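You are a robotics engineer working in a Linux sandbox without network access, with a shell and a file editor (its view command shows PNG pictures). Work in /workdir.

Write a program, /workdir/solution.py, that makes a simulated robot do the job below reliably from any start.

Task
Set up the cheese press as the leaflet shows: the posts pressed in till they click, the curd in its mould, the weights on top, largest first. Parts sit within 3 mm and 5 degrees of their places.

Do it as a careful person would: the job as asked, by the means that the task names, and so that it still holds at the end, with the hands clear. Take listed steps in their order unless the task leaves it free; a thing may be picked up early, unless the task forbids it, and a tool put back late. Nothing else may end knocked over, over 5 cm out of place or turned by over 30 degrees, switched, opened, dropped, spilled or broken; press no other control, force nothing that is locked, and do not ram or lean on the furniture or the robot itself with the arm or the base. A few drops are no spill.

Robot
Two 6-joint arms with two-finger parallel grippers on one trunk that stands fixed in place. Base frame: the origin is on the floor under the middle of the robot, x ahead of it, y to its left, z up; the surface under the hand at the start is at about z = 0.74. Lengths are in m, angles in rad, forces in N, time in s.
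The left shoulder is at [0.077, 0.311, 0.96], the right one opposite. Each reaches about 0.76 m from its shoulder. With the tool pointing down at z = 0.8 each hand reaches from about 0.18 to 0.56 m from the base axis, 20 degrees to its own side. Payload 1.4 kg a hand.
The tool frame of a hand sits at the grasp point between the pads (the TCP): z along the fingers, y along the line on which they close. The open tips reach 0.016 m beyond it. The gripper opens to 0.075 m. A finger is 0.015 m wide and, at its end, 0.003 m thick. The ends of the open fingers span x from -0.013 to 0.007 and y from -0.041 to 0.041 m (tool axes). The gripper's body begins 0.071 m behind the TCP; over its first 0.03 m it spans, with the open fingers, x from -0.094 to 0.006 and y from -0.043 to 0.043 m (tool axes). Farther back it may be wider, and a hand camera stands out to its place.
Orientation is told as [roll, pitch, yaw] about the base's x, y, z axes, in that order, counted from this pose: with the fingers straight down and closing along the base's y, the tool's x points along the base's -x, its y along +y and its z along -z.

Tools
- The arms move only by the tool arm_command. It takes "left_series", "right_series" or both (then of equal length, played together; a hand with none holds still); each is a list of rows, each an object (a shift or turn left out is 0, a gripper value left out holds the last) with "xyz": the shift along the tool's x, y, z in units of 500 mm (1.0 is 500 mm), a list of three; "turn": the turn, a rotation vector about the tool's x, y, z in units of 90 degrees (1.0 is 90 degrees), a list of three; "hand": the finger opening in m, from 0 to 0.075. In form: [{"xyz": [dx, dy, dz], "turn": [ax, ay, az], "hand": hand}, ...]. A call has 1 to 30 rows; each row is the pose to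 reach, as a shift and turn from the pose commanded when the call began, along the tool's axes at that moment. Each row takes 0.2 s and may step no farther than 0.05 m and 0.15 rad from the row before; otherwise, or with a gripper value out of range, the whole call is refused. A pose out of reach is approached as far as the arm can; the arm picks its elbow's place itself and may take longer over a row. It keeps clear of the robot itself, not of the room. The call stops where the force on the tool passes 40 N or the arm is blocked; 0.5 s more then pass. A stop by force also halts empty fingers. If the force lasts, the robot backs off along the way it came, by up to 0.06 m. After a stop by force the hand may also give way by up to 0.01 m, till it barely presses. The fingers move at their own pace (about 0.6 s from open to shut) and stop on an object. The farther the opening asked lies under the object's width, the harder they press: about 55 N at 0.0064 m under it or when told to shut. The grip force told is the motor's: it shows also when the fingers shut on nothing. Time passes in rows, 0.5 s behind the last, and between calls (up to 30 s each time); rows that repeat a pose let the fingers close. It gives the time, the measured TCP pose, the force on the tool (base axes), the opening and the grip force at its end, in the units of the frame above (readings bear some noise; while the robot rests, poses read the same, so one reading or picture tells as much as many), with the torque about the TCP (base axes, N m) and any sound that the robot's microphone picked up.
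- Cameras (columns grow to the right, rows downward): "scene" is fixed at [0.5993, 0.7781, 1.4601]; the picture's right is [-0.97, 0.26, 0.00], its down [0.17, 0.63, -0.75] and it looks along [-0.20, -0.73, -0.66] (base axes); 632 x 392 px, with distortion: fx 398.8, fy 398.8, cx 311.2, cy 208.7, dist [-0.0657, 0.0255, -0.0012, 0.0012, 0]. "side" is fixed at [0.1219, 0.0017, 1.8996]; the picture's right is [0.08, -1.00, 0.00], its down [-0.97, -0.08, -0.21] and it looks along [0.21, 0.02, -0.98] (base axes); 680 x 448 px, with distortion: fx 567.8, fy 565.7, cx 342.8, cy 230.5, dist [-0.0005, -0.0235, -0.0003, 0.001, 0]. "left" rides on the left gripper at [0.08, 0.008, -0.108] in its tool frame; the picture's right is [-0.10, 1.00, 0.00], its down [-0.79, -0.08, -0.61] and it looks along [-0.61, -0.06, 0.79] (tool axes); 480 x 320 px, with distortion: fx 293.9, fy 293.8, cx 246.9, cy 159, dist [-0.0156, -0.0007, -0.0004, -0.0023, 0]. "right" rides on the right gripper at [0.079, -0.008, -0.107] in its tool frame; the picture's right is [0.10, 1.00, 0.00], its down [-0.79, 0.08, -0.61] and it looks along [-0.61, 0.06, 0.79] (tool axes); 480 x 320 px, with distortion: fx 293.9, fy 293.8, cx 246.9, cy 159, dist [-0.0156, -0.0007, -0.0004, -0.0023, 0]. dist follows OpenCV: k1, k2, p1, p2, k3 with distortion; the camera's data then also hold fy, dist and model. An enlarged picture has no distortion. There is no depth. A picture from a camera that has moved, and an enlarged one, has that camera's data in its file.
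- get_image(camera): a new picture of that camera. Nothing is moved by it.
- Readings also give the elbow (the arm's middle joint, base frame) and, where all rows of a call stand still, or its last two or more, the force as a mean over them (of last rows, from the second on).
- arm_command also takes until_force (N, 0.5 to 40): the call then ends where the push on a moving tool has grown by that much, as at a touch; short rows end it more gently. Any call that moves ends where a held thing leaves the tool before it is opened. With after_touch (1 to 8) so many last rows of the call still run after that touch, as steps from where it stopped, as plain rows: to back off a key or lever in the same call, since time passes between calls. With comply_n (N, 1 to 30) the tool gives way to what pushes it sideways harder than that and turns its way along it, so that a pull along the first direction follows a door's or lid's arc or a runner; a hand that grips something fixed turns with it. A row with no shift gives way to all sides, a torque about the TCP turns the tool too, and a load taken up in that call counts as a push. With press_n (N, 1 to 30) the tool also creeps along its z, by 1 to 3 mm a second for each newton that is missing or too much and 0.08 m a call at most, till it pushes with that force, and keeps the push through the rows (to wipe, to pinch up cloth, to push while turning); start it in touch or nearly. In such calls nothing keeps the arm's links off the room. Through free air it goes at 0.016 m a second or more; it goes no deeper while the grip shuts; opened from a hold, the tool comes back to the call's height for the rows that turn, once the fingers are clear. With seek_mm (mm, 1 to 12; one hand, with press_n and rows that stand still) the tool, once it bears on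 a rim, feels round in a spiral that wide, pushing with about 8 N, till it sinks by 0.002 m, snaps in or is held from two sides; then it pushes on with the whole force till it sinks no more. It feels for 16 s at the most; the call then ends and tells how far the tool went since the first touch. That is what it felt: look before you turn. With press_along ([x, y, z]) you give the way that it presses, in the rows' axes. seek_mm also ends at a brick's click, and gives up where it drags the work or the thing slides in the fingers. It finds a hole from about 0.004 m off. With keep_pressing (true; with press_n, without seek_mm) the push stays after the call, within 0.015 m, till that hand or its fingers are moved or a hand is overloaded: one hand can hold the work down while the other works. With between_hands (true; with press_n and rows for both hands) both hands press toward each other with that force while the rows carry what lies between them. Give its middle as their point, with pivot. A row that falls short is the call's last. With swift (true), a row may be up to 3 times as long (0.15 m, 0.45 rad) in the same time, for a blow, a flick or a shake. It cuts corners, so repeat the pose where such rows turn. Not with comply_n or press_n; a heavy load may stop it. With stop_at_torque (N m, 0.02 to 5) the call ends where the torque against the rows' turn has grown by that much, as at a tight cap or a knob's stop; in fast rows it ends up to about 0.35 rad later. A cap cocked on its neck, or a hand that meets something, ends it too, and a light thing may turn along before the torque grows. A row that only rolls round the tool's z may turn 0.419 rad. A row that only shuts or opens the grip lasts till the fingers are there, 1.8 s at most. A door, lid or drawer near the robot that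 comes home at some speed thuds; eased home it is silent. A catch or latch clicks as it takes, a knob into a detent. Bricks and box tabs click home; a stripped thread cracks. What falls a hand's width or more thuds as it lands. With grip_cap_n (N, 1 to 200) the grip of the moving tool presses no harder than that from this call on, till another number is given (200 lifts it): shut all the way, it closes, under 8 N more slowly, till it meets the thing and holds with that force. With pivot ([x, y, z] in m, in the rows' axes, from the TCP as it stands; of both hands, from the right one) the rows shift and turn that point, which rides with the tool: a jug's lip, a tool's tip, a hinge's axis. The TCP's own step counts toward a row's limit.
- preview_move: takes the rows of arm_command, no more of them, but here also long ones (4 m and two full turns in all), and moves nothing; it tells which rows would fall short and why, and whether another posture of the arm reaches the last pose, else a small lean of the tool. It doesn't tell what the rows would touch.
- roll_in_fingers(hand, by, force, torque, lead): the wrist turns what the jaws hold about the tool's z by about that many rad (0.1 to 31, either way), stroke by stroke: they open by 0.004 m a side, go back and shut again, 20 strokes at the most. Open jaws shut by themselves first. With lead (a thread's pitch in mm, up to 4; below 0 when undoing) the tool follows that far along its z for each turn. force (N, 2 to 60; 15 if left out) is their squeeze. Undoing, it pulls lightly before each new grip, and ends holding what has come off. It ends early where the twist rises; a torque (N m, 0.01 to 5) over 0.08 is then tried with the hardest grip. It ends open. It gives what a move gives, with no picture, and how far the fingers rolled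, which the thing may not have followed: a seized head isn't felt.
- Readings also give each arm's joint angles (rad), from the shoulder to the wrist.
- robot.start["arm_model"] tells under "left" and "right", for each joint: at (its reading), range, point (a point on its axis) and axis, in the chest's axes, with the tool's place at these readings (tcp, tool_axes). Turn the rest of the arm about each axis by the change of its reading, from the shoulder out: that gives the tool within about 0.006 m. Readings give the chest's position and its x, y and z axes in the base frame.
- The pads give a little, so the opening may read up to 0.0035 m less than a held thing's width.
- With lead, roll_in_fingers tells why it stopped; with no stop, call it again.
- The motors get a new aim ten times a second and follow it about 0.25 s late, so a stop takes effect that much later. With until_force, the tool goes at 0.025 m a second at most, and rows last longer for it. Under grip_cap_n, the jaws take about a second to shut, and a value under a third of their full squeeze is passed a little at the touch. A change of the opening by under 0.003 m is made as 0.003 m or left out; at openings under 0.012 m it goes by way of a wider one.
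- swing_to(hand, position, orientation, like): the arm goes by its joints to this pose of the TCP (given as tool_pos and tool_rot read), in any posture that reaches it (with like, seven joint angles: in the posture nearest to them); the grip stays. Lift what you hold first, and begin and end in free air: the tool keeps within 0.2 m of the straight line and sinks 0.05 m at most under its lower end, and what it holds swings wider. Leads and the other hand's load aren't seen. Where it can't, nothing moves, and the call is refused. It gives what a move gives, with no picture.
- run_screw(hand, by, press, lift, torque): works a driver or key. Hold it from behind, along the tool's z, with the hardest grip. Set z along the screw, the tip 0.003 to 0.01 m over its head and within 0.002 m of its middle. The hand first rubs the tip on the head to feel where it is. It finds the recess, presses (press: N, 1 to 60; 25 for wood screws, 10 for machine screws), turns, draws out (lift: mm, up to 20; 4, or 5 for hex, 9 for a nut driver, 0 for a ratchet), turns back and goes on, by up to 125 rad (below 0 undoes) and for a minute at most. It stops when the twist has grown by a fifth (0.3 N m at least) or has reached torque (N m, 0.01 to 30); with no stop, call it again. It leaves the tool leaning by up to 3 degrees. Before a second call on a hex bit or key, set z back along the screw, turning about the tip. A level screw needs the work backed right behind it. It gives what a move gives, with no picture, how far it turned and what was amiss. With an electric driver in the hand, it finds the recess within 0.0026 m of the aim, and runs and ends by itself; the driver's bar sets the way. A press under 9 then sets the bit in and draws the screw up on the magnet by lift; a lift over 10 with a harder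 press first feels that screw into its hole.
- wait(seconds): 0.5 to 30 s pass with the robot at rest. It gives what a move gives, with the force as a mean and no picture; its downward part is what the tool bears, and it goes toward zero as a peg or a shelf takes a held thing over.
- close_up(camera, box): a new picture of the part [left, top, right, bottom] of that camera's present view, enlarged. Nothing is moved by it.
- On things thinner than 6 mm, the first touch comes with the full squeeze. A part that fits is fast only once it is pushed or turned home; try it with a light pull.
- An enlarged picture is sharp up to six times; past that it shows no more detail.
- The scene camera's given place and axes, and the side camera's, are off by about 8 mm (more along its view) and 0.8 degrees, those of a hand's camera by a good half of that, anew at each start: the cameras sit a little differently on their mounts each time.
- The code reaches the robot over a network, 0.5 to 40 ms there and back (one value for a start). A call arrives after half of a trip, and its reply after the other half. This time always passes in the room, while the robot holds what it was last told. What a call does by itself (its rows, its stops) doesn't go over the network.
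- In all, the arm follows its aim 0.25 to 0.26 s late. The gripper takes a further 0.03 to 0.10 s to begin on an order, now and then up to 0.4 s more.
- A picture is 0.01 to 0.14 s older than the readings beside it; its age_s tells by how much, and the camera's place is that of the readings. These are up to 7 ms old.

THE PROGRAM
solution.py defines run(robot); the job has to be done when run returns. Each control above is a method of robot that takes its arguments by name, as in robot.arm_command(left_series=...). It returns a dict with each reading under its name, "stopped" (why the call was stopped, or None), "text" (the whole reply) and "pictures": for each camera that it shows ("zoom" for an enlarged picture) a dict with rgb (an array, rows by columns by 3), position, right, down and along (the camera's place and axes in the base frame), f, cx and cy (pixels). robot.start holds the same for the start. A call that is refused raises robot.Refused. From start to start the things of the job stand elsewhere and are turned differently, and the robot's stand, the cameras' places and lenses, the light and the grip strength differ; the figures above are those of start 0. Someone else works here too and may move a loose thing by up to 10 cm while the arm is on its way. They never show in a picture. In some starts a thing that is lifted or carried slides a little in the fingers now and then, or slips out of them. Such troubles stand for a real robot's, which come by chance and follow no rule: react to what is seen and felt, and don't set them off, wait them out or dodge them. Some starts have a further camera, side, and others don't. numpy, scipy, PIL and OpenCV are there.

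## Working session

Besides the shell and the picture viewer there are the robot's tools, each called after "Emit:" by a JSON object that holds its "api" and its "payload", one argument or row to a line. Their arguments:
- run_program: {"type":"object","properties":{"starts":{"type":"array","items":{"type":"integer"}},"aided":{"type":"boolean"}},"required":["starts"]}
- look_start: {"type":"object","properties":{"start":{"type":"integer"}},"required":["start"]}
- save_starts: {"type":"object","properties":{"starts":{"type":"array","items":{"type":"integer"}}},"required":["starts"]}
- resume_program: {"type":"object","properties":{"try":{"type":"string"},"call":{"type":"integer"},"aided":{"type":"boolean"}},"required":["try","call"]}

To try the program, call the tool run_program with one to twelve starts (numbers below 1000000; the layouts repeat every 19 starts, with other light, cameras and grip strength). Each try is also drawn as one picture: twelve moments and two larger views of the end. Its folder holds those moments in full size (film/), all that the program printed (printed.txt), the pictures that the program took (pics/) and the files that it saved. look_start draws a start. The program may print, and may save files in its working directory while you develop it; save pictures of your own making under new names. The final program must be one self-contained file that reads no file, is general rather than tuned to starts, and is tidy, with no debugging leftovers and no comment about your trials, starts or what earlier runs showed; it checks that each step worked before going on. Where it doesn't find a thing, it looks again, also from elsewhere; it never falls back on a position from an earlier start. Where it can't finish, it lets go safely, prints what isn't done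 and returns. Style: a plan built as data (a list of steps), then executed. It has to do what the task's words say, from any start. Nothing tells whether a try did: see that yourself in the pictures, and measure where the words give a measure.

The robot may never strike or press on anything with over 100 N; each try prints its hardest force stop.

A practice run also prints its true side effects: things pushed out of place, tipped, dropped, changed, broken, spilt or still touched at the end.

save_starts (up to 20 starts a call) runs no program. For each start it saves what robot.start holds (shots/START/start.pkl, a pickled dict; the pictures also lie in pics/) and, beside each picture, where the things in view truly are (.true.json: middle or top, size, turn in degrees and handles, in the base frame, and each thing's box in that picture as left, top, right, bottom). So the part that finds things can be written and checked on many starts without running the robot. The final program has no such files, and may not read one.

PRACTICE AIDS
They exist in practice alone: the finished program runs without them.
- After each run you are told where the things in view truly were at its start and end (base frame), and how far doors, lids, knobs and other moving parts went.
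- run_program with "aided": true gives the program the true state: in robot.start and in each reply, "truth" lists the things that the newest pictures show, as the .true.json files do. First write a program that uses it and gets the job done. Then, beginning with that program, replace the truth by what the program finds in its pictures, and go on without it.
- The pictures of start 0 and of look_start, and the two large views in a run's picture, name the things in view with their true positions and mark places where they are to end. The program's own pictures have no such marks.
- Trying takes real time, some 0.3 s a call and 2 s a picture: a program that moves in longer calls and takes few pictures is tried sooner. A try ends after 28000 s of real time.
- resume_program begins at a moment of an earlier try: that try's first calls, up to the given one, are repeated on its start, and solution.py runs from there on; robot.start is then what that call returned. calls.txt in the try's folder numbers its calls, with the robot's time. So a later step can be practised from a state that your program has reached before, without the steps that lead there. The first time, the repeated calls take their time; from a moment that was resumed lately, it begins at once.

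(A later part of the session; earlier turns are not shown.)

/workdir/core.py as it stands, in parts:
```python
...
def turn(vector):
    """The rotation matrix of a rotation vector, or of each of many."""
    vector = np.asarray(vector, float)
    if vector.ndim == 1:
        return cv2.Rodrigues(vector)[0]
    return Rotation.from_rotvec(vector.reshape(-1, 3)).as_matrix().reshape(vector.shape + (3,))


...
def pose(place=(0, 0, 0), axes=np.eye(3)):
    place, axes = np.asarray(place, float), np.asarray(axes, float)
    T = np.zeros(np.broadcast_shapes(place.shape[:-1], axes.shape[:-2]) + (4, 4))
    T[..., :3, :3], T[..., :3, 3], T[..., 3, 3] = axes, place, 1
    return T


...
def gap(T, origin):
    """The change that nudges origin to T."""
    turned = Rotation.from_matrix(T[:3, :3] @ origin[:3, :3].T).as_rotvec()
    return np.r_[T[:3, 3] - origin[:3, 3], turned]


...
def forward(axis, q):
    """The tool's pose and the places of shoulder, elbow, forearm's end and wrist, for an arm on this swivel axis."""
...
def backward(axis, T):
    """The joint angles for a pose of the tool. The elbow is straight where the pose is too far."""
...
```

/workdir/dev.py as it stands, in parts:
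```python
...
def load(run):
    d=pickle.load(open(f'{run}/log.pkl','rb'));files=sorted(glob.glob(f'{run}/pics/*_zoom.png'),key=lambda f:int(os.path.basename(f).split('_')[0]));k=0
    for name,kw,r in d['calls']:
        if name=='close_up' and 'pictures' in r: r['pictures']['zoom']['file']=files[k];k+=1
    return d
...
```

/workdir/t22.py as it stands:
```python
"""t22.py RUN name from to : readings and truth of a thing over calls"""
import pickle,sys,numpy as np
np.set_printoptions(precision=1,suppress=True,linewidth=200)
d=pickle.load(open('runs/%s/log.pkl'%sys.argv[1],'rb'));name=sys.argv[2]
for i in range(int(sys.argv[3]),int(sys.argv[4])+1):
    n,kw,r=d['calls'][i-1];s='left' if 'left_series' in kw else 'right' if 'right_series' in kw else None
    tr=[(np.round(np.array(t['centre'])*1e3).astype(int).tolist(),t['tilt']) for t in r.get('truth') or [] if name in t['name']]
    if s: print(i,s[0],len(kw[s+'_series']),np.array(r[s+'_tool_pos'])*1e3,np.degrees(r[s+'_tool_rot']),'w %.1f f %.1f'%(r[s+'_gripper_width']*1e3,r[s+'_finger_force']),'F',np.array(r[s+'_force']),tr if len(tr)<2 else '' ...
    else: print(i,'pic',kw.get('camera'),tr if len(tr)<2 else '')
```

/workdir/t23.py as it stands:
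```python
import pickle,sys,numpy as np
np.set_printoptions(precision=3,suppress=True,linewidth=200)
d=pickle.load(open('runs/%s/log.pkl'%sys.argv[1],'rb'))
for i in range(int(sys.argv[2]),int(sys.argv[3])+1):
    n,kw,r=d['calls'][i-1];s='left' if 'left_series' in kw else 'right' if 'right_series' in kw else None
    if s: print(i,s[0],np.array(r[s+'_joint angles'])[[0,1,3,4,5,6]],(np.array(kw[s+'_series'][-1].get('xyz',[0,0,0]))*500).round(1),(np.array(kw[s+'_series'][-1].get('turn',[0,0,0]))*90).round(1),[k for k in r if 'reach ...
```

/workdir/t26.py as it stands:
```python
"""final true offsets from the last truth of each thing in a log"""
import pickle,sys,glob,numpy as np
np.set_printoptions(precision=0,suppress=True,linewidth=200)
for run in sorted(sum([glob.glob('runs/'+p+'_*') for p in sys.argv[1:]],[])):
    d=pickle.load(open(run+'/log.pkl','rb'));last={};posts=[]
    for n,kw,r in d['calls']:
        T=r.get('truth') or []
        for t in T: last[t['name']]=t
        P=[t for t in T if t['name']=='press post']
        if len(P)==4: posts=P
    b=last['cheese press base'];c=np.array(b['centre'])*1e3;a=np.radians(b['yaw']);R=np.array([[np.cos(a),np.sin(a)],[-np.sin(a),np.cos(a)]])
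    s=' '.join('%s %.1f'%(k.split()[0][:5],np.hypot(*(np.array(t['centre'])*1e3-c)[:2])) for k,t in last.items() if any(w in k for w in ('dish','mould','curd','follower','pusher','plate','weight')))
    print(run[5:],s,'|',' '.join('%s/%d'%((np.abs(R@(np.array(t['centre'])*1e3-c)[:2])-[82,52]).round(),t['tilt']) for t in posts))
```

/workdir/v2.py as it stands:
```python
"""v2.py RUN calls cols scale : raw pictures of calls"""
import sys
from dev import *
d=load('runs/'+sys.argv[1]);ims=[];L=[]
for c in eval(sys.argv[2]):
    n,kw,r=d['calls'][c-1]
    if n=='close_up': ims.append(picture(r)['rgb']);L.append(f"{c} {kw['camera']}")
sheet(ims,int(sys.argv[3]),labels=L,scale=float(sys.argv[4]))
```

Emit:
{"api": "run_program", "payload": {
  "starts": [115,120,123,134,135,137,138,139,141,145,146,147],
  "aided": true
}}

```text
start 115: the program ran to its end; ended at 1187 s after 738 calls; force stops 0; side effects: none; picture: runs/028_start115/film.png
truly, at the start (base frame, m): cheese press base middle [0.284, 0.072, 0.757], turned 159.0 degrees; whey dish middle [0.277, 0.272, 0.76], turned -93.0 degrees; cheese mould middle [0.381, 0.248, 0.777], turned -93.0 degrees; round of curd middle [0.48, 0.508, 0.758], turned -87.0 degrees; follower middle [0.273, 0.418, 0.762], turned -10.0 degrees; pusher block middle [0.379, 0.326, 0.765], turned -179.0 degrees; pressing plate middle [0.441, -0.311, 0.799], turned -60.0 degrees; large press weight middle [0.213, -0.237, 0.76], turned -152.0 degrees; middle press weight middle [0.245, -0.33, 0.762], turned -82.0 degrees; small press weight middle [0.275, -0.138, 0.762], turned 39.0 degrees; press post middle [0.471, 0.415, 0.818], turned -93.0 degrees; press post middle [0.467, 0.355, 0.818], turned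 -93.0 degrees; press post middle [0.464, 0.296, 0.818], turned -93.0 degrees; press post middle [0.46, 0.236, 0.818], turned -93.0 degrees; left cheese board middle [0.361, 0.332, 0.755], turned -93.0 degrees; right cheese board middle [0.363, -0.215, 0.744], turned -90.0 degrees
truly, at the end (base frame, m): cheese press base middle [0.284, 0.072, 0.757], turned 159.0 degrees; whey dish middle [0.284, 0.072, 0.78], turned -146.0 degrees; cheese mould middle [0.285, 0.072, 0.801], turned -145.0 degrees; round of curd middle [0.286, 0.071, 0.795], turned -162.0 degrees; follower middle [0.284, 0.072, 0.827], turned -113.0 degrees; pusher block middle [0.284, 0.073, 0.839], turned 137.0 degrees; pressing plate middle [0.284, 0.073, 0.905], turned -21.0 degrees; large press weight middle [0.209, -0.237, 0.759], turned -154.0 degrees; middle press weight middle [0.245, -0.33, 0.762], turned -82.0 degrees; small press weight middle [0.275, -0.138, 0.762], turned 39.0 degrees; press post middle [0.226, 0.15, 0.825], turned -153.0 degrees; press post middle [0.189, 0.053, 0.825], turned -106.0 degrees; press post middle [0.379, 0.091, 0.825], turned -123.0 degrees; press post middle [0.342, -0.006, 0.825], turned -134.0 degrees; left cheese board middle [0.361, 0.332, 0.755], turned -93.0 degrees; right cheese board middle [0.363, -0.215, 0.744], turned -90.0 degrees
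the dish: it is not where it was
the dish: the left arm fell short
the large weight: the right hand is held back
the large weight: the press is not where it was
the large weight: the right hand is held back
the large weight: the right hand is held back
the large weight: the right hand is held back
the large weight: the right hand is held back
the large weight: the right hand is held back
Stopped: 7 tries have failed. Not done: put the large weight in its place; put the middle weight in its place; put the small weight in its place
calls 738 real 1793 cpu 145

start 120: the program ran to its end; ended at 762 s after 471 calls; force stops 0; side effects: none; picture: runs/028_start120/film.png
truly, at the start (base frame, m): cheese press base middle [0.525, 0.01, 0.757], turned -90.0 degrees; whey dish middle [0.374, 0.139, 0.758], turned 160.0 degrees; cheese mould middle [0.53, 0.197, 0.777], turned -90.0 degrees; round of curd middle [0.53, 0.422, 0.764], turned -112.0 degrees; follower middle [0.453, 0.378, 0.762], turned -179.0 degrees; pusher block middle [0.518, 0.269, 0.765], turned 149.0 degrees; pressing plate middle [0.574, -0.262, 0.799], turned -91.0 degrees; large press weight middle [0.437, -0.257, 0.762], turned -91.0 degrees; middle press weight middle [0.348, -0.322, 0.758], turned -140.0 degrees; small press weight middle [0.439, -0.168, 0.762], turned -91.0 degrees; press post middle [0.61, 0.37, 0.818], turned -90.0 degrees; press post middle [0.61, 0.31, 0.818], turned -90.0 degrees; press post middle [0.61, 0.25, 0.818], turned -90.0 degrees; press post middle [0.61, 0.19, 0.818], turned -90.0 degrees; right cheese board middle [0.512, -0.261, 0.744], turned -91.0 degrees; left cheese board middle [0.505, 0.28, 0.755], turned -90.0 degrees
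truly, at the end (base frame, m): cheese press base middle [0.506, -0.051, 0.757], turned -92.0 degrees; whey dish middle [0.506, -0.052, 0.78], turned -102.0 degrees; cheese mould middle [0.506, -0.053, 0.801], turned -112.0 degrees; round of curd middle [0.508, -0.053, 0.795], turned -157.0 degrees; follower middle [0.506, -0.054, 0.827], turned 140.0 degrees; pusher block middle [0.506, -0.055, 0.839], turned 127.0 degrees; pressing plate middle [0.57, -0.282, 0.799], turned -92.0 degrees; large press weight middle [0.433, -0.276, 0.762], turned -92.0 degrees; middle press weight middle [0.345, -0.331, 0.758], turned -158.0 degrees; small press weight middle [0.435, -0.187, 0.762], turned -92.0 degrees; press post middle [0.61, 0.37, 0.818], turned -90.0 degrees; press post middle [0.61, 0.31, 0.818], turned -90.0 degrees; press post middle [0.61, 0.25, 0.818], turned -90.0 degrees; press post middle [0.61, 0.188, 0.778], turned -90.0 degrees; right cheese board middle [0.507, -0.281, 0.744], turned -92.0 degrees; left cheese board middle [0.505, 0.28, 0.755], turned -90.0 degrees
post 1: the left hand is held back
post 1: the left hand is held back
post 1: the press is not where it was
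post 1: the press is not where it was
post 1: the press is not where it was
post 1: the press is not where it was
post 1: the press is not where it was
Stopped: 7 tries have failed. Not done: put post 1 in its place; press post 1 in till it clicks; put post 2 in its place; press post 2 in till it clicks; put post 3 in its place; press post 3 in till it clicks; put post 4 in its place; press post 4 in till it clicks; put the plate in its place; put the large weight in its place; put the middle weight in its place; put the small weight in its place
calls 471 real 1295 cpu 110

start 123: the program ran to its end; ended at 1027 s after 739 calls; force stops 0; side effects: none; picture: runs/028_start123/film.png
truly, at the start (base frame, m): cheese press base middle [0.298, 0.077, 0.757], turned -84.0 degrees; whey dish middle [0.239, 0.26, 0.76], turned -12.0 degrees; cheese mould middle [0.383, 0.344, 0.777], turned -123.0 degrees; round of curd middle [0.471, 0.503, 0.758], turned -109.0 degrees; follower middle [0.27, 0.383, 0.762], turned 27.0 degrees; pusher block middle [0.196, 0.381, 0.761], turned -104.0 degrees; pressing plate middle [0.433, -0.307, 0.799], turned 114.0 degrees; large press weight middle [0.268, -0.194, 0.762], turned 146.0 degrees; middle press weight middle [0.205, -0.288, 0.76], turned 117.0 degrees; small press weight middle [0.27, -0.075, 0.759], turned 95.0 degrees; press post middle [0.46, 0.42, 0.818], turned -90.0 degrees; press post middle [0.46, 0.36, 0.818], turned -90.0 degrees; press post middle [0.46, 0.3, 0.818], turned -90.0 degrees; press post middle [0.46, 0.24, 0.818], turned -90.0 degrees; right cheese board middle [0.355, -0.21, 0.744], turned -90.0 degrees; left cheese board middle [0.355, 0.33, 0.755], turned -90.0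 degrees
truly, at the end (base frame, m): cheese press base middle [0.298, 0.077, 0.757], turned -84.0 degrees; whey dish middle [0.298, 0.076, 0.78], turned -30.0 degrees; cheese mould middle [0.297, 0.076, 0.801], turned -164.0 degrees; round of curd middle [0.298, 0.076, 0.795], turned -172.0 degrees; follower middle [0.297, 0.077, 0.827], turned -65.0 degrees; pusher block middle [0.298, 0.077, 0.838], turned -139.0 degrees; pressing plate middle [0.299, 0.077, 0.904], turned 96.0 degrees; large press weight middle [0.298, 0.078, 0.881], turned 139.0 degrees; middle press weight middle [0.298, 0.078, 0.908], turned 87.0 degrees; small press weight middle [0.299, 0.078, 0.934], turned 79.0 degrees; press post middle [0.238, 0.153, 0.825], turned -142.0 degrees; press post middle [0.341, 0.164, 0.825], turned -122.0 degrees; press post middle [0.255, -0.01, 0.825], turned -143.0 degrees; press post middle [0.358, 0.0, 0.825], turned -129.0 degrees; left cheese board middle [0.355, 0.33, 0.755], turned -90.0 degrees; right cheese board middle [0.355, -0.21, 0.744], turned -90.0 degrees
calls 739 real 1499 cpu 139

start 134: the program ran to its end; ended at 1281 s after 829 calls; force stops 0; side effects: none; picture: runs/028_start134/film.png
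truly, at the start (base frame, m): cheese press base middle [0.284, 0.072, 0.757], turned 159.0 degrees; whey dish middle [0.277, 0.272, 0.76], turned -93.0 degrees; cheese mould middle [0.381, 0.248, 0.777], turned -93.0 degrees; round of curd middle [0.48, 0.508, 0.758], turned -87.0 degrees; follower middle [0.273, 0.418, 0.762], turned -10.0 degrees; pusher block middle [0.379, 0.326, 0.765], turned -179.0 degrees; pressing plate middle [0.441, -0.311, 0.799], turned -60.0 degrees; large press weight middle [0.213, -0.237, 0.76], turned -152.0 degrees; middle press weight middle [0.245, -0.33, 0.762], turned -82.0 degrees; small press weight middle [0.276, -0.138, 0.762], turned 39.0 degrees; press post middle [0.471, 0.416, 0.818], turned -93.0 degrees; press post middle [0.467, 0.356, 0.818], turned -93.0 degrees; press post middle [0.464, 0.296, 0.818], turned -93.0 degrees; press post middle [0.46, 0.236, 0.818], turned -93.0 degrees; left cheese board middle [0.361, 0.332, 0.755], turned -93.0 degrees; right cheese board middle [0.363, -0.215, 0.744], turned -90.0 degrees
truly, at the end (base frame, m): cheese press base middle [0.284, 0.072, 0.757], turned 159.0 degrees; whey dish middle [0.284, 0.072, 0.78], turned -126.0 degrees; cheese mould middle [0.284, 0.072, 0.801], turned -146.0 degrees; round of curd middle [0.285, 0.072, 0.795], turned -161.0 degrees; follower middle [0.284, 0.073, 0.827], turned -114.0 degrees; pusher block middle [0.284, 0.073, 0.838], turned 137.0 degrees; pressing plate middle [0.284, 0.073, 0.904], turned -21.0 degrees; large press weight middle [0.284, 0.073, 0.881], turned 31.0 degrees; middle press weight middle [0.284, 0.072, 0.908], turned 55.0 degrees; small press weight middle [0.283, 0.073, 0.934], turned 40.0 degrees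; press post middle [0.226, 0.15, 0.825], turned -142.0 degrees; press post middle [0.189, 0.053, 0.825], turned -104.0 degrees; press post middle [0.379, 0.091, 0.825], turned -125.0 degrees; press post middle [0.342, -0.006, 0.825], turned -131.0 degrees; left cheese board middle [0.361, 0.332, 0.755], turned -93.0 degrees; right cheese board middle [0.363, -0.215, 0.744], turned -90.0 degrees
the large weight: the right hand is held back
the large weight: the right hand is held back
the large weight: the right hand is held back
the large weight: the right hand is held back
the large weight: the right hand is held back
the large weight: the right hand is held back
calls 829 real 1958 cpu 143

start 135: the program ran to its end; ended at 1094 s after 843 calls; force stops 0; side effects: none; picture: runs/028_start135/film.png
truly, at the start (base frame, m): cheese press base middle [0.43, -0.002, 0.757], turned -76.0 degrees; whey dish middle [0.425, 0.215, 0.76], turned -90.0 degrees; cheese mould middle [0.53, 0.197, 0.777], turned -90.0 degrees; round of curd middle [0.531, 0.385, 0.767], turned 40.0 degrees; follower middle [0.399, 0.37, 0.762], turned -14.0 degrees; pusher block middle [0.525, 0.259, 0.765], turned 2.0 degrees; pressing plate middle [0.581, -0.349, 0.799], turned 177.0 degrees; large press weight middle [0.425, -0.27, 0.762], turned -89.0 degrees; middle press weight middle [0.356, -0.376, 0.761], turned -11.0 degrees; small press weight middle [0.424, -0.181, 0.762], turned -89.0 degrees; press post middle [0.61, 0.37, 0.818], turned -90.0 degrees; press post middle [0.61, 0.31, 0.818], turned -90.0 degrees; press post middle [0.61, 0.25, 0.818], turned -90.0 degrees; press post middle [0.61, 0.19, 0.818], turned -90.0 degrees; right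 cheese board middle [0.5, -0.271, 0.744], turned -89.0 degrees; left cheese board middle [0.505, 0.28, 0.755], turned -90.0 degrees
truly, at the end (base frame, m): cheese press base middle [0.43, -0.003, 0.757], turned -76.0 degrees; whey dish middle [0.43, -0.003, 0.78], turned -99.0 degrees; cheese mould middle [0.431, -0.002, 0.801], turned -102.0 degrees; round of curd middle [0.43, -0.002, 0.795], turned 2.0 degrees; follower middle [0.431, -0.002, 0.827], turned -60.0 degrees; pusher block middle [0.431, -0.002, 0.838], turned -39.0 degrees; pressing plate middle [0.431, -0.002, 0.904], turned -76.0 degrees; large press weight middle [0.43, -0.001, 0.881], turned -60.0 degrees; middle press weight middle [0.431, -0.003, 0.908], turned 45.0 degrees; small press weight middle [0.431, -0.002, 0.934], turned -68.0 degrees; press post middle [0.36, 0.065, 0.825], turned -133.0 degrees; press post middle [0.461, 0.09, 0.825], turned -122.0 degrees; press post middle [0.399, -0.095, 0.825], turned -129.0 degrees; press post middle [0.5, -0.07, 0.825], turned -113.0 degrees; right cheese board middle [0.5, -0.271, 0.744], turned -89.0 degrees; left cheese board middle [0.505, 0.28, 0.755], turned -90.0 degrees
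calls 843 real 1608 cpu 137

start 137: the program ran to its end; ended at 1068 s after 759 calls; force stops 0; side effects: none; picture: runs/028_start137/film.png
truly, at the start (base frame, m): cheese press base middle [0.363, 0.017, 0.757], turned -100.0 degrees; whey dish middle [0.261, 0.223, 0.76], turned 47.0 degrees; cheese mould middle [0.38, 0.197, 0.777], turned -90.0 degrees; round of curd middle [0.489, 0.455, 0.758], turned -121.0 degrees; follower middle [0.24, 0.373, 0.762], turned -170.0 degrees; pusher block middle [0.367, 0.334, 0.765], turned -85.0 degrees; pressing plate middle [0.417, -0.26, 0.799], turned -90.0 degrees; large press weight middle [0.264, -0.31, 0.762], turned 81.0 degrees; middle press weight middle [0.266, -0.393, 0.76], turned -113.0 degrees; small press weight middle [0.28, -0.168, 0.762], turned -90.0 degrees; press post middle [0.46, 0.37, 0.818], turned -90.0 degrees; press post middle [0.46, 0.31, 0.818], turned -90.0 degrees; press post middle [0.46, 0.25, 0.818], turned -90.0 degrees; press post middle [0.46, 0.19, 0.818], turned -90.0 degrees; left cheese board middle [0.355, 0.28, 0.755], turned -90.0 degrees; right cheese board middle [0.355, -0.26, 0.744], turned -90.0 degrees
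truly, at the end (base frame, m): cheese press base middle [0.363, 0.017, 0.757], turned -100.0 degrees; whey dish middle [0.363, 0.017, 0.78], turned 33.0 degrees; cheese mould middle [0.364, 0.018, 0.801], turned -112.0 degrees; round of curd middle [0.365, 0.018, 0.795], turned 176.0 degrees; follower middle [0.363, 0.017, 0.827], turned 119.0 degrees; pusher block middle [0.363, 0.016, 0.838], turned -141.0 degrees; pressing plate middle [0.363, 0.017, 0.904], turned -100.0 degrees; large press weight middle [0.362, 0.017, 0.881], turned -169.0 degrees; middle press weight middle [0.363, 0.017, 0.908], turned -4.0 degrees; small press weight middle [0.362, 0.016, 0.934], turned -100.0 degrees; press post middle [0.326, 0.107, 0.825], turned -136.0 degrees; press post middle [0.428, 0.089, 0.825], turned -112.0 degrees; press post middle [0.297, -0.055, 0.825], turned -129.0 degrees; press post middle [0.4, -0.073, 0.825], turned -130.0 degrees; right cheese board middle [0.355, -0.26, 0.744], turned -90.0 degrees; left cheese board middle [0.355, 0.28, 0.755], turned -90.0 degrees
calls 759 real 1552 cpu 146

start 138: the program ran to its end; ended at 1065 s after 819 calls; force stops 0; side effects: none; picture: runs/028_start138/film.png
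truly, at the start (base frame, m): cheese press base middle [0.44, 0.047, 0.757], turned -107.0 degrees; whey dish middle [0.425, 0.258, 0.76], turned -90.0 degrees; cheese mould middle [0.53, 0.24, 0.777], turned -90.0 degrees; round of curd middle [0.576, 0.495, 0.758], turned 1.0 degrees; follower middle [0.395, 0.406, 0.762], turned 23.0 degrees; pusher block middle [0.531, 0.328, 0.765], turned -90.0 degrees; pressing plate middle [0.568, -0.229, 0.799], turned -84.0 degrees; large press weight middle [0.45, -0.231, 0.762], turned -72.0 degrees; middle press weight middle [0.347, -0.292, 0.758], turned 154.0 degrees; small press weight middle [0.423, -0.151, 0.762], turned -84.0 degrees; press post middle [0.611, 0.413, 0.818], turned -90.0 degrees; press post middle [0.611, 0.353, 0.818], turned -90.0 degrees; press post middle [0.611, 0.293, 0.818], turned -90.0 degrees; press post middle [0.61, 0.233, 0.818], turned -90.0 degrees; right cheese board middle [0.507, -0.235, 0.744], turned -84.0 degrees; left cheese board middle [0.506, 0.323, 0.755], turned -90.0 degrees
truly, at the end (base frame, m): cheese press base middle [0.44, 0.047, 0.757], turned -107.0 degrees; whey dish middle [0.44, 0.046, 0.78], turned -114.0 degrees; cheese mould middle [0.439, 0.046, 0.801], turned -134.0 degrees; round of curd middle [0.441, 0.046, 0.795], turned -51.0 degrees; follower middle [0.44, 0.046, 0.827], turned 45.0 degrees; pusher block middle [0.44, 0.045, 0.838], turned -129.0 degrees; pressing plate middle [0.441, 0.048, 0.904], turned -107.0 degrees; large press weight middle [0.441, 0.047, 0.881], turned -36.0 degrees; middle press weight middle [0.442, 0.047, 0.908], turned -170.0 degrees; small press weight middle [0.442, 0.047, 0.934], turned -71.0 degrees;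 press post middle [0.415, 0.141, 0.825], turned -133.0 degrees; press post middle [0.367, -0.016, 0.825], turned -145.0 degrees; press post middle [0.514, 0.11, 0.825], turned -115.0 degrees; press post middle [0.466, -0.047, 0.825], turned -123.0 degrees; left cheese board middle [0.505, 0.323, 0.755], turned -90.0 degrees; right cheese board middle [0.507, -0.235, 0.744], turned -84.0 degrees
calls 819 real 1593 cpu 131

start 139: the program ran to its end; ended at 1168 s after 896 calls; force stops 0; side effects: none; picture: runs/028_start139/film.png
truly, at the start (base frame, m): cheese press base middle [0.525, 0.01, 0.757], turned -90.0 degrees; whey dish middle [0.374, 0.139, 0.758], turned 160.0 degrees; cheese mould middle [0.53, 0.197, 0.777], turned -90.0 degrees; round of curd middle [0.53, 0.422, 0.764], turned -112.0 degrees; follower middle [0.453, 0.378, 0.762], turned -179.0 degrees; pusher block middle [0.518, 0.269, 0.765], turned 149.0 degrees; pressing plate middle [0.574, -0.262, 0.799], turned -91.0 degrees; large press weight middle [0.437, -0.257, 0.762], turned -91.0 degrees; middle press weight middle [0.348, -0.322, 0.758], turned -140.0 degrees; small press weight middle [0.439, -0.168, 0.762], turned -91.0 degrees; press post middle [0.61, 0.37, 0.818], turned -90.0 degrees; press post middle [0.61, 0.31, 0.818], turned -90.0 degrees; press post middle [0.61, 0.25, 0.818], turned -90.0 degrees; press post middle [0.61, 0.19, 0.818], turned -90.0 degrees; left cheese board middle [0.505, 0.28, 0.755], turned -90.0 degrees; right cheese board middle [0.512, -0.261, 0.744], turned -91.0 degrees
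truly, at the end (base frame, m): cheese press base middle [0.525, 0.01, 0.757], turned -90.0 degrees; whey dish middle [0.525, 0.011, 0.78], turned 60.0 degrees; cheese mould middle [0.525, 0.01, 0.801], turned -105.0 degrees; round of curd middle [0.526, 0.01, 0.795], turned -164.0 degrees; follower middle [0.525, 0.01, 0.827], turned 140.0 degrees; pusher block middle [0.524, 0.01, 0.838], turned 127.0 degrees; pressing plate middle [0.526, 0.01, 0.904], turned -90.0 degrees; large press weight middle [0.527, 0.01, 0.881], turned -62.0 degrees; middle press weight middle [0.526, 0.011, 0.908], turned -68.0 degrees; small press weight middle [0.527, 0.01, 0.934], turned -75.0 degrees; press post middle [0.473, 0.092, 0.825], turned -129.0 degrees; press post middle [0.473, -0.072, 0.825], turned -138.0 degrees; press post middle [0.577, 0.092, 0.825], turned -105.0 degrees; press post middle [0.577, -0.072, 0.825], turned -117.0 degrees; left cheese board middle [0.505, 0.28, 0.755], turned -90.0 degrees; right cheese board middle [0.512, -0.261, 0.744], turned -91.0 degrees
the curd: it slipped out of the left hand
calls 896 real 1692 cpu 137

start 141: the program ran to its end; ended at 1017 s after 734 calls; force stops 0; side effects: none; picture: runs/028_start141/film.png
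truly, at the start (base frame, m): cheese press base middle [0.411, 0.008, 0.757], turned 88.0 degrees; whey dish middle [0.347, 0.212, 0.76], turned -5.0 degrees; cheese mould middle [0.48, 0.197, 0.777], turned -90.0 degrees; round of curd middle [0.508, 0.418, 0.764], turned 19.0 degrees; follower middle [0.422, 0.381, 0.762], turned 115.0 degrees; pusher block middle [0.303, 0.418, 0.761], turned -49.0 degrees; pressing plate middle [0.562, -0.335, 0.799], turned -152.0 degrees; large press weight middle [0.383, -0.26, 0.762], turned -92.0 degrees; middle press weight middle [0.318, -0.362, 0.762], turned 31.0 degrees; small press weight middle [0.374, -0.184, 0.762], turned 138.0 degrees; press post middle [0.56, 0.37, 0.818], turned -90.0 degrees; press post middle [0.56, 0.31, 0.818], turned -90.0 degrees; press post middle [0.56, 0.25, 0.818], turned -90.0 degrees; press post middle [0.56, 0.19, 0.818], turned -90.0 degrees; right cheese board middle [0.458, -0.266, 0.744], turned -92.0 degrees; left cheese board middle [0.455, 0.28, 0.755], turned -90.0 degrees
truly, at the end (base frame, m): cheese press base middle [0.411, 0.006, 0.757], turned 88.0 degrees; whey dish middle [0.411, 0.005, 0.78], turned -32.0 degrees; cheese mould middle [0.412, 0.006, 0.801], turned -108.0 degrees; round of curd middle [0.412, 0.004, 0.795], turned -17.0 degrees; follower middle [0.411, 0.006, 0.827], turned 58.0 degrees; pusher block middle [0.41, 0.006, 0.838], turned -156.0 degrees; pressing plate middle [0.412, 0.007, 0.904], turned -92.0 degrees; large press weight middle [0.412, 0.008, 0.881], turned -57.0 degrees; middle press weight middle [0.411, 0.007, 0.908], turned 115.0 degrees; small press weight middle [0.412, 0.007, 0.934], turned 158.0 degrees; press post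 middle [0.362, 0.09, 0.825], turned -140.0 degrees; press post middle [0.466, 0.086, 0.825], turned -122.0 degrees; press post middle [0.356, -0.074, 0.825], turned -137.0 degrees; press post middle [0.46, -0.078, 0.825], turned -130.0 degrees; left cheese board middle [0.455, 0.28, 0.755], turned -90.0 degrees; right cheese board middle [0.458, -0.266, 0.744], turned -92.0 degrees
the curd: it is not where it was
calls 734 real 1473 cpu 144

start 145: the program ran to its end; ended at 1154 s after 830 calls; force stops 0; side effects: none; picture: runs/028_start145/film.png
truly, at the start (base frame, m): cheese press base middle [0.37, -0.011, 0.757], turned 0.0 degrees; whey dish middle [0.221, 0.181, 0.76], turned -180.0 degrees; cheese mould middle [0.38, 0.147, 0.777], turned -90.0 degrees; round of curd middle [0.433, 0.394, 0.758], turned -171.0 degrees; follower middle [0.303, 0.353, 0.762], turned -26.0 degrees; pusher block middle [0.364, 0.251, 0.765], turned -137.0 degrees; pressing plate middle [0.423, -0.3, 0.799], turned -86.0 degrees; large press weight middle [0.311, -0.346, 0.762], turned 100.0 degrees; middle press weight middle [0.228, -0.435, 0.76], turned -32.0 degrees; small press weight middle [0.271, -0.193, 0.762], turned 16.0 degrees; press post middle [0.46, 0.32, 0.818], turned -90.0 degrees; press post middle [0.46, 0.26, 0.818], turned -90.0 degrees; press post middle [0.46, 0.2, 0.818], turned -90.0 degrees; press post middle [0.46, 0.14, 0.818], turned -90.0 degrees; right cheese board middle [0.361, -0.304, 0.744], turned -86.0 degrees; left cheese board middle [0.355, 0.23, 0.755], turned -90.0 degrees
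truly, at the end (base frame, m): cheese press base middle [0.37, -0.012, 0.757], turned 0.0 degrees; whey dish middle [0.37, -0.013, 0.78], turned 157.0 degrees; cheese mould middle [0.37, -0.012, 0.801], turned -110.0 degrees; round of curd middle [0.37, -0.011, 0.795], turned 128.0 degrees; follower middle [0.371, -0.012, 0.827], turned -109.0 degrees; pusher block middle [0.371, -0.012, 0.838], turned -174.0 degrees; pressing plate middle [0.371, -0.012, 0.904], turned -1.0 degrees; large press weight middle [0.371, -0.012, 0.881], turned 172.0 degrees; middle press weight middle [0.371, -0.012, 0.908], turned 133.0 degrees; small press weight middle [0.37, -0.012, 0.934], turned -9.0 degrees; press post middle [0.289, 0.04, 0.825], turned -148.0 degrees; press post middle [0.288, -0.064, 0.825], turned -142.0 degrees; press post middle [0.453, 0.04, 0.825], turned -113.0 degrees; press post middle [0.452, -0.064, 0.825], turned -128.0 degrees; right cheese board middle [0.361, -0.304, 0.744], turned -86.0 degrees; left cheese board middle [0.355, 0.23, 0.755], turned -90.0 degrees
the dish: it slipped out of the left hand
post 3: it does not go into its place
calls 830 real 1682 cpu 148

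start 146: the program ran to its end; ended at 1067 s after 788 calls; force stops 0; side effects: none; picture: runs/028_start146/film.png
truly, at the start (base frame, m): cheese press base middle [0.425, 0.019, 0.757], turned -93.0 degrees; whey dish middle [0.325, 0.215, 0.76], turned -90.0 degrees; cheese mould middle [0.43, 0.197, 0.777], turned -90.0 degrees; round of curd middle [0.551, 0.441, 0.758], turned 173.0 degrees; follower middle [0.301, 0.413, 0.761], turned -44.0 degrees; pusher block middle [0.414, 0.276, 0.765], turned -96.0 degrees; pressing plate middle [0.5, -0.331, 0.799], turned 166.0 degrees; large press weight middle [0.264, -0.281, 0.762], turned -45.0 degrees; middle press weight middle [0.317, -0.395, 0.762], turned -97.0 degrees; small press weight middle [0.335, -0.141, 0.76], turned -173.0 degrees; press post middle [0.51, 0.37, 0.818], turned -90.0 degrees; press post middle [0.51, 0.31, 0.818], turned -90.0 degrees; press post middle [0.51, 0.25, 0.818], turned -90.0 degrees; press post middle [0.51, 0.19, 0.818], turned -90.0 degrees; right cheese board middle [0.397, -0.278, 0.744], turned -93.0 degrees; left cheese board middle [0.405, 0.28, 0.755], turned -90.0 degrees
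truly, at the end (base frame, m): cheese press base middle [0.425, 0.019, 0.757], turned -93.0 degrees; whey dish middle [0.425, 0.018, 0.78], turned -114.0 degrees; cheese mould middle [0.426, 0.018, 0.801], turned -131.0 degrees; round of curd middle [0.426, 0.019, 0.795], turned 125.0 degrees; follower middle [0.426, 0.019, 0.827], turned -118.0 degrees; pusher block middle [0.426, 0.018, 0.838], turned -128.0 degrees; pressing plate middle [0.425, 0.019, 0.904], turned -93.0 degrees; large press weight middle [0.426, 0.019, 0.881], turned -70.0 degrees; middle press weight middle [0.424, 0.019, 0.908], turned -17.0 degrees; small press weight middle [0.426, 0.019, 0.934], turned 170.0 degrees; press post middle [0.377, 0.103, 0.825], turned -127.0 degrees; press post middle [0.481, 0.098, 0.825], turned -116.0 degrees; press post middle [0.368, -0.06, 0.825], turned -130.0 degrees; press post middle [0.472, -0.066, 0.825], turned -116.0 degrees; right cheese board middle [0.397, -0.278, 0.744], turned -93.0 degrees; left cheese board middle [0.405, 0.28, 0.755], turned -90.0 degrees
calls 788 real 1565 cpu 139

start 147: the program ran to its end; ended at 1152 s after 844 calls; force stops 0; side effects: none; picture: runs/028_start147/film.png
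truly, at the start (base frame, m): cheese press base middle [0.308, -0.029, 0.757], turned 161.0 degrees; whey dish middle [0.275, 0.165, 0.76], turned -90.0 degrees; cheese mould middle [0.38, 0.147, 0.777], turned -90.0 degrees; round of curd middle [0.502, 0.396, 0.758], turned 10.0 degrees; follower middle [0.274, 0.332, 0.762], turned -177.0 degrees; pusher block middle [0.407, 0.259, 0.765], turned 8.0 degrees; pressing plate middle [0.467, -0.384, 0.799], turned -148.0 degrees; large press weight middle [0.293, -0.292, 0.762], turned 147.0 degrees; middle press weight middle [0.221, -0.374, 0.762], turned 80.0 degrees; small press weight middle [0.28, -0.218, 0.762], turned -90.0 degrees; press post middle [0.46, 0.32, 0.818], turned -90.0 degrees; press post middle [0.46, 0.26, 0.818], turned -90.0 degrees; press post middle [0.46, 0.2, 0.818], turned -90.0 degrees; press post middle [0.46, 0.14, 0.818], turned -90.0 degrees; right cheese board middle [0.355, -0.31, 0.744], turned -90.0 degrees; cheese press leaflet middle [0.636, -0.033, 0.873], turned -96.0 degrees
truly, at the end (base frame, m): cheese press base middle [0.308, -0.029, 0.757], turned 161.0 degrees; whey dish middle [0.308, -0.029, 0.78], turned -123.0 degrees; cheese mould middle [0.308, -0.029, 0.801], turned -114.0 degrees; round of curd middle [0.308, -0.029, 0.795], turned -54.0 degrees; follower middle [0.309, -0.029, 0.827], turned 126.0 degrees; pusher block middle [0.31, -0.03, 0.838], turned -41.0 degrees; pressing plate middle [0.309, -0.029, 0.904], turned -19.0 degrees; large press weight middle [0.308, -0.029, 0.881], turned 153.0 degrees; middle press weight middle [0.309, -0.029, 0.908], turned -97.0 degrees; small press weight middle [0.309, -0.03, 0.934], turned -96.0 degrees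; press post middle [0.248, 0.047, 0.825], turned -148.0 degrees; press post middle [0.214, -0.051, 0.825], turned -140.0 degrees; press post middle [0.403, -0.007, 0.825], turned -118.0 degrees; press post middle [0.368, -0.105, 0.825], turned -132.0 degrees; right cheese board middle [0.355, -0.31, 0.744], turned -90.0 degrees; left cheese board middle [0.355, 0.23, 0.755], turned -90.0 degrees
the dish: it is not where it was
calls 844 real 1675 cpu 150
```

```bash
cd /workdir; for d in runs/028_*; do cp solution.py $d/sol.py; done; python t26.py 028 | cut -d'|' -f1; awk '/===== Put post 1/{f=1} f' runs/028_start120/notes.txt | cut -c1-170 | head -24
```

```text
028_start115 whey 0.0 chees 1.0 round 2.2 follo 0.0 pushe 1.0 press 1.0 large 318.0 middl 403.9 small 210.2 
028_start120 whey 1.0 chees 2.0 round 2.8 follo 3.0 pushe 4.0 press 239.7 large 236.5 middl 323.0 small 153.4 
028_start123 whey 1.0 chees 1.4 round 1.0 follo 1.0 pushe 0.0 press 1.0 large 1.0 middl 1.0 small 1.4 
028_start134 whey 0.0 chees 0.0 round 1.0 follo 1.0 pushe 1.0 press 1.0 large 1.0 middl 0.0 small 1.4 
028_start135 whey 0.0 chees 1.4 round 1.0 follo 1.4 pushe 1.4 press 1.4 large 2.0 middl 1.0 small 1.4 
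028_start137 whey 0.0 chees 1.4 round 2.2 follo 0.0 pushe 1.0 press 0.0 large 1.0 middl 0.0 small 1.4 
028_start138 whey 1.0 chees 1.4 round 1.4 follo 1.0 pushe 2.0 press 1.4 large 1.0 middl 2.0 small 2.0 
028_start139 whey 1.0 chees 0.0 round 1.0 follo 0.0 pushe 1.0 press 1.0 large 2.0 middl 1.4 small 2.0 
028_start141 whey 1.0 chees 1.0 round 2.2 follo 0.0 pushe 1.0 press 1.4 large 2.2 middl 1.0 small 1.4 
028_start145 whey 1.0 chees 0.0 round 1.0 follo 1.0 pushe 1.0 press 1.0 large 1.0 middl 1.0 small 0.0 
028_start146 whey 1.0 chees 1.4 round 1.0 follo 1.0 pushe 1.4 press 0.0 large 1.0 middl 1.0 small 1.0 
028_start147 whey 0.0 chees 0.0 round 0.0 follo 1.0 pushe 2.2 press 1.0 large 0.0 middl 1.0 small 1.4 
#371 ===== Put post 1
#374 spot q 0.63 [ 5.4  1.2 -0.1] lean 0.0 z 749.8
#374 grasp left score 0.90 tilt 50 h 80
#377 spot q 0.72 [-1.3 -1.4  0.2] lean 0.0 z 750.0
#382 spot q 0.72 [ 1.1  0.3 -0.2] lean 0.0 z 749.8
#383 closed 13.0 mm 57.3 N
#386 grip q 0.77 [18.8  0.1 14.  -0.1  0.1  0.2] open 13.0
#390 grip q 0.78 [-3.1  0.4  5.1 -0.  -6.7  0.1] open 13.0
#390 meas 48/56 48/53 0/0 145/148 hand [-0.7  0.4 -1. ] off [ 5.8 -3.8 51.2] lean 7.4
#392 trouble the left hand is held back
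#397 base 0.9455782312925171 [-0.9  0.5 -0.   0.   0.   0.3]
#402 grip q 0.78 [ 27.6   2.8 -42.6  -0.6  26.4   1.2] open 12.2
#402 meas 54/60 16/20 12/12 174/180 hand [3.1 0.5 3.7] off [-25.7 143.1  19.2] lean 39.1
#404 trouble the left hand is held back
#409 base 0.3103448275862069 [-5.2  4.9  0.   0.   0.   2.5]
#414 trouble the press is not where it was
#419 base 0.34459459459459457 [-4.1  2.2 -0.  -0.  -0.  12.6]
#424 trouble the press is not where it was
#429 base 0.33783783783783783 [-3.8  3.1 -0.  -0.  -0.   6.9]
#434 trouble the press is not where it was
#439 base 0.36486486486486486 [-3.2  3.1 -0.  -0.   0.  19.5]
#444 trouble the press is not where it was
#449 base 0.34459459459459457 [-3.3  1.9 -0.  -0.   0.  17. ]
#454 trouble the press is not where it was
```

```bash
cd /workdir; python t22.py 028_start120 base 380 405 | cut -c1-150; python t23.py 028_start120 383 404 | cut -c1-90; OMP_NUM_THREADS=1 python v2.py 028_start120 'range(380,403)' 3 0.8
```

```text
380 l 4 [612.5 186.6 828.6] [  1.4 -49.3  -8.8] w 32.0 f 0.0 F [-0.1 -0.1  1. ] [([525, 10, 757], 0)]  
381 l 3 [612.8 186.9 827.4] [  1.4 -49.3  -8.8] w 32.0 f 0.1 F [-0.1  0.5  0.3] [([525, 10, 757], 0)]  
382 pic left [([525, 10, 757], 0)]
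383 l 4 [612.5 186.9 826.3] [  1.4 -49.2  -8.9] w 13.0 f 57.3 F [0.  1.1 0.5] [([525, 10, 757], 0)]  
384 l 5 [607.4 188.4 862. ] [  1.6 -47.5  -9. ] w 13.0 f 57.2 F [-2.1  0.6 -2.2] [([525, 10, 757], 0)]  
385 l 3 [610.6 188.  876.8] [  1.5 -48.2  -8.9] w 13.0 f 57.3 F [ 1.1  0.2 -1.7] [([525, 10, 757], 0)]  
386 pic left [([525, 10, 757], 0)]
387 l 15 [578.3 -73.8 910.2] [  0.8 -49.5 -37.8] w 13.0 f 56.6 F [-2.2  1.9 -0.6] [([525, 10, 757], 0)]  
388 r 15 [ 455.3 -180.4  868.7] [  3.9 -38.2  33.4] w 74.9 f 0.0 F [ 1.2 -0.2  3.2] [([525, 10, 757], 0)]  
389 pic left [([525, 10, 757], 0)]
390 pic right [([525, 10, 757], 0)]
391 l 16 [580.9 -76.8 887.7] [  0.6 -42.2 -37.9] w 13.0 f 56.9 F [-3.2  3.  -1. ] [([525, 10, 757], 0)]  
392 l 3 [580.7 -75.6 879.2] [  0.6 -41.2 -38. ] w 13.0 f 57.0 F [ 5.5 -3.8  1.9] [([525, 10, 757], 0)]  
393 l 10 [556.4 -55.4 928.9] [  0.5 -39.9 -37.8] w 13.0 f 57.0 F [ 9.7 -6.9 -0.2] [([525, 10, 757], 0)]  
394 r 15 [ 238.5 -418.7  978.2] [  0.    2.7 -37. ] w 74.9 f 0.0 F [ 2.5 -1.1  1.1] [([525, 10, 757], 0)]  
395 l 29 [231.9 426.6 981.3] [ 1.4  1.  33.5] w 13.0 f 57.0 F [-0.2 -1.5 -1.1] [([525, 10, 757], 0)]  
396 r 15 [403.3 -84.  924.5] [  1.8 -22.7  29.8] w 74.9 f 0.1 F [-0.7 -1.1 -0.1] [([525, 10, 757], 0)]  
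397 pic right [([525, 10, 757], 0)]
398 r 15 [ 238.6 -420.3  980.4] [ -0.2   2.1 -37.4] w 74.9 f 0.0 F [ 3.4 -1.4  1.8] [([525, 10, 757], 0)]  
399 l 23 [596.2  12.5 850. ] [ 15.  -29.7 -41.7] w 12.2 f 56.0 F [8.2 6.1 5.2] [([524, 7, 757], 0)]  
400 r 18 [ 510.7 -215.4  885.6] [  4.4 -33.5  58.2] w 74.9 f 0.1 F [-6.6  0.5 -1.1] [([524, 7, 757], 0)]  
401 pic left [([524, 7, 757], 0)]
402 pic right [([524, 7, 757], 0)]
403 l 21 [602.3 -23.1 853.2] [ 16.6 -60.7 -45.5] w 11.9 f 57.3 F [6.  4.3 0.5] [([510, -31, 757], 0)]  
404 l 6 [601.6 -74.7 884.8] [  2.5 -69.7 -37. ] w 11.9 f 56.9 F [1.6 9.  0.7] [([506, -51, 757], 0)]  
405 l 7 [598.1 -74.7 932.2] [  1.7 -68.1 -36.5] w 11.5 f 56.8 F [-0.1 -0.7 -0.9] [([506, -51, 757], 0)]  
383 l [ 0.22   0.749  1.637 -0.099  1.644  0.044] [0 0 0] [0 0 0] ["left joints allow a tu
384 l [0.22  0.672 1.588 0.054 1.644 0.042] [-40.4   1.7 -34.6] [ 0.2  0.1 -0.3] ["left jo
385 l [0.22  0.654 1.56  0.087 1.644 0.042] [-13.9   0.1  -6.1] [ 0.  -0.9 -0.1] ["left jo
387 l [ 0.623  0.937  0.937  0.401  1.557 -0.024] [ -16.6 -264.7  -16.2] [23.  -0.7 19.1] 
388 r [ 0.206  0.276  2.061  0.194  1.276 -0.307] [-29.5 321.2 109.7] [-25.7 -32.9 -70.4] 
391 l [ 0.625  1.185  0.482  0.74   1.555 -0.028] [12.8 -0.6 15.4] [0.1 7.6 0.1] ["left jo
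392 l [ 0.623  1.213  0.452  0.756  1.555 -0.03 ] [17.4  0.1 11. ] [ 0.1  2.5 -0. ] ["left
393 l [ 0.618  0.99   0.677  0.78   1.553 -0.031] [-22.9   2.3 -70.7] [-0.1 -1.1 -0.2] ["l
394 r [-0.599 -0.009  1.852  1.346  1.567  0.047] [ 177.2  -61.4 -286.1] [25.6 32.7 70.4] 
395 l [-0.611 -0.04   1.864  1.335  1.595 -0.024] [ 388.6  185.9 -394.8] [-25.9  38.  -67.
396 r [0.55  0.33  1.669 0.747 1.55  0.028] [ 69.8 371.   60.2] [-13.6 -21.5 -67.1] ["righ
398 r [-0.6   -0.016  1.847  1.347  1.573  0.052] [ 266.  -203.  -181.8] [13.8 21.4 67.2] 
399 l [ 0.55   1.236  0.464  0.888  1.742 -0.157] [  -2.8 -582.5  138.9] [ 19.3 -28.   69.
400 r [ 0.072  0.588  1.466  0.784  1.058 -0.887] [-96.4 330.2  90.8] [-29.9 -23.9 -95. ] 
403 l [ 0.569  0.871  1.461 -0.271  1.663 -0.11 ] [-63.6  -1.  -27. ] [  0.1 -37.8  -1.7] 
404 l [ 0.609  0.888  1.405 -0.37   1.58  -0.014] [-24.2 -46.8   9.2] [ 7.2 -5.  -4.5] ["l
```

View /workdir/v/a.png

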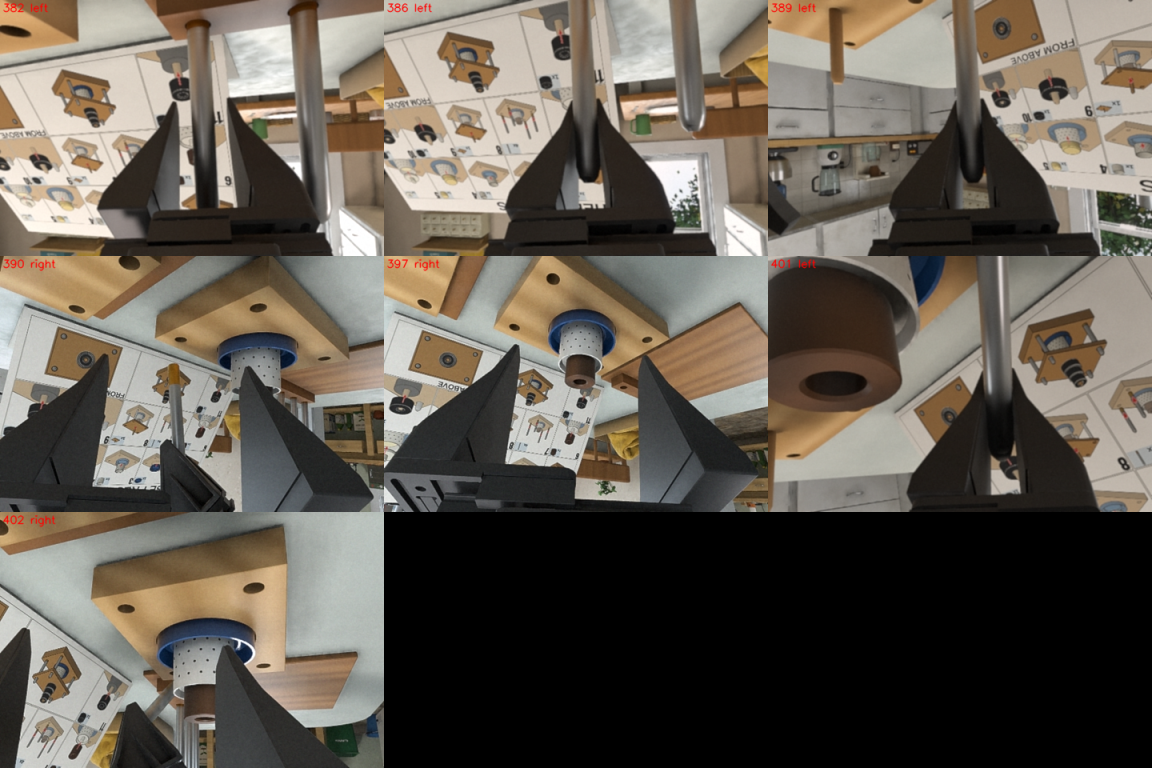

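```bash
cd /workdir; awk '/===== Put the large/{f=1} f' runs/028_start134/notes.txt | cut -c1-150 | head -16; cat > t27.py <<'E'
"""joint lags (aim - reading) after long moves"""
import pickle,sys,glob,numpy as np,re
from core import *
np.set_printoptions(precision=3,suppress=True,linewidth=200)
def lags(run):
    d=pickle.load(open(run+'/log.pkl','rb'));out=[]
    ax={s:np.array(d['start']['chest position'])+[.06,.3*m,0] for s,m in (('left',1),('right',-1))}
    def q(r,s):
        m=1 if s=='left' else -1;sw,sh,_,el,wr,ya,ro=r[s+'_joint angles'];return np.array([-m*sw,sh,el,wr,m*(ya-np.pi/2),m*ro])
    aim={s:forward(ax[s],q(d['start'],s))[0] for s in ax};last={s:q(d['start'],s) for s in ax}
    for i,(n,kw,r) in enumerate(d['calls']):
        if n=='swing_to' and 'refused' not in r: s=kw['hand'];aim[s]=forward(ax[s],q(r,s))[0]
        if n!='arm_command' or 'refused' in r: continue
        s='left' if 'left_series' in kw else 'right';row=kw[s+'_series'][-1]
        aim[s]=aim[s]@pose(np.array(row.get('xyz',[0,0,0]))*.5,turn(np.array(row.get('turn',[0.,0,0]))*np.pi/2))
        if r['stopped'] or any('out of reach' in k for k in r): aim[s]=forward(ax[s],q(r,s))[0]
        Q=q(r,s);out.append(dict(i=i+1,s=s,n=len(kw[s+'_series']),q=Q,lag=backward(ax[s],aim[s])-Q,xyz=gap(aim[s],forward(ax[s],Q)[0])[:3],w=r[s+'_gripper_width'],f=r[s+'_finger_force'],way=Q-last[s]));last[s]=Q
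    return out
if __name__=='__main__':
    for e in lags('runs/'+sys.argv[1]):
        if int(sys.argv[2])<=e['i']<=int(sys.argv[3]): print(e['i'],e['s'][0],e['n'],e['q'],e['lag'],(e['xyz']*1e3).round(1))
E

```

```text
#557 ===== Put the large weight
#560 spot q 0.90 [-0.8 -2.6 -1. ] lean 14.5 z 748.5
#560 grasp right score 0.82 tilt -20 h 24
#564 spot q 0.78 [-2.4  0.6  1. ] lean 14.2 z 749.5
#568 spot q 0.90 [ 2.3 -0.6 -1. ] lean 14.5 z 748.5
#571 closed 56.4 mm 57.7 N
#574 grip q 0.85 [ 4.6  0.2 -1.9 -0.3  0.3 -0.1] open 56.1
#579 meas 160/200 48/56 0/0 0/0 71/72 136/148 hand [-1.1 -1.  -0.6] off [-10.7  -5.6  98.8] lean 3.9
#583 trouble the right hand is held back
#590 base 0.8444444444444444 [-0.4 -1.4 -0.  -0.   0.   2.7]
#595 meas 173/197 64/84 0/0 0/0 75/78 160/166 hand [ 1.  -2.2 -0.1] off [ 6.6 -7.9 93.5] lean 2.6
#598 trouble the right hand is held back
#604 base 0.8444444444444444 [ 0.2 -1.6 -0.  -0.   0.   0.5]
#610 meas 176/200 46/47 0/0 0/0 64/65 108/117 hand [-1.6  2.1  0.1] off [-8.5  1.4 94.9] lean 3.0
#614 trouble the right hand is held back
#621 base 0.8666666666666667 [-1.2 -1.5 -0.  -0.   0.   1.2]
```

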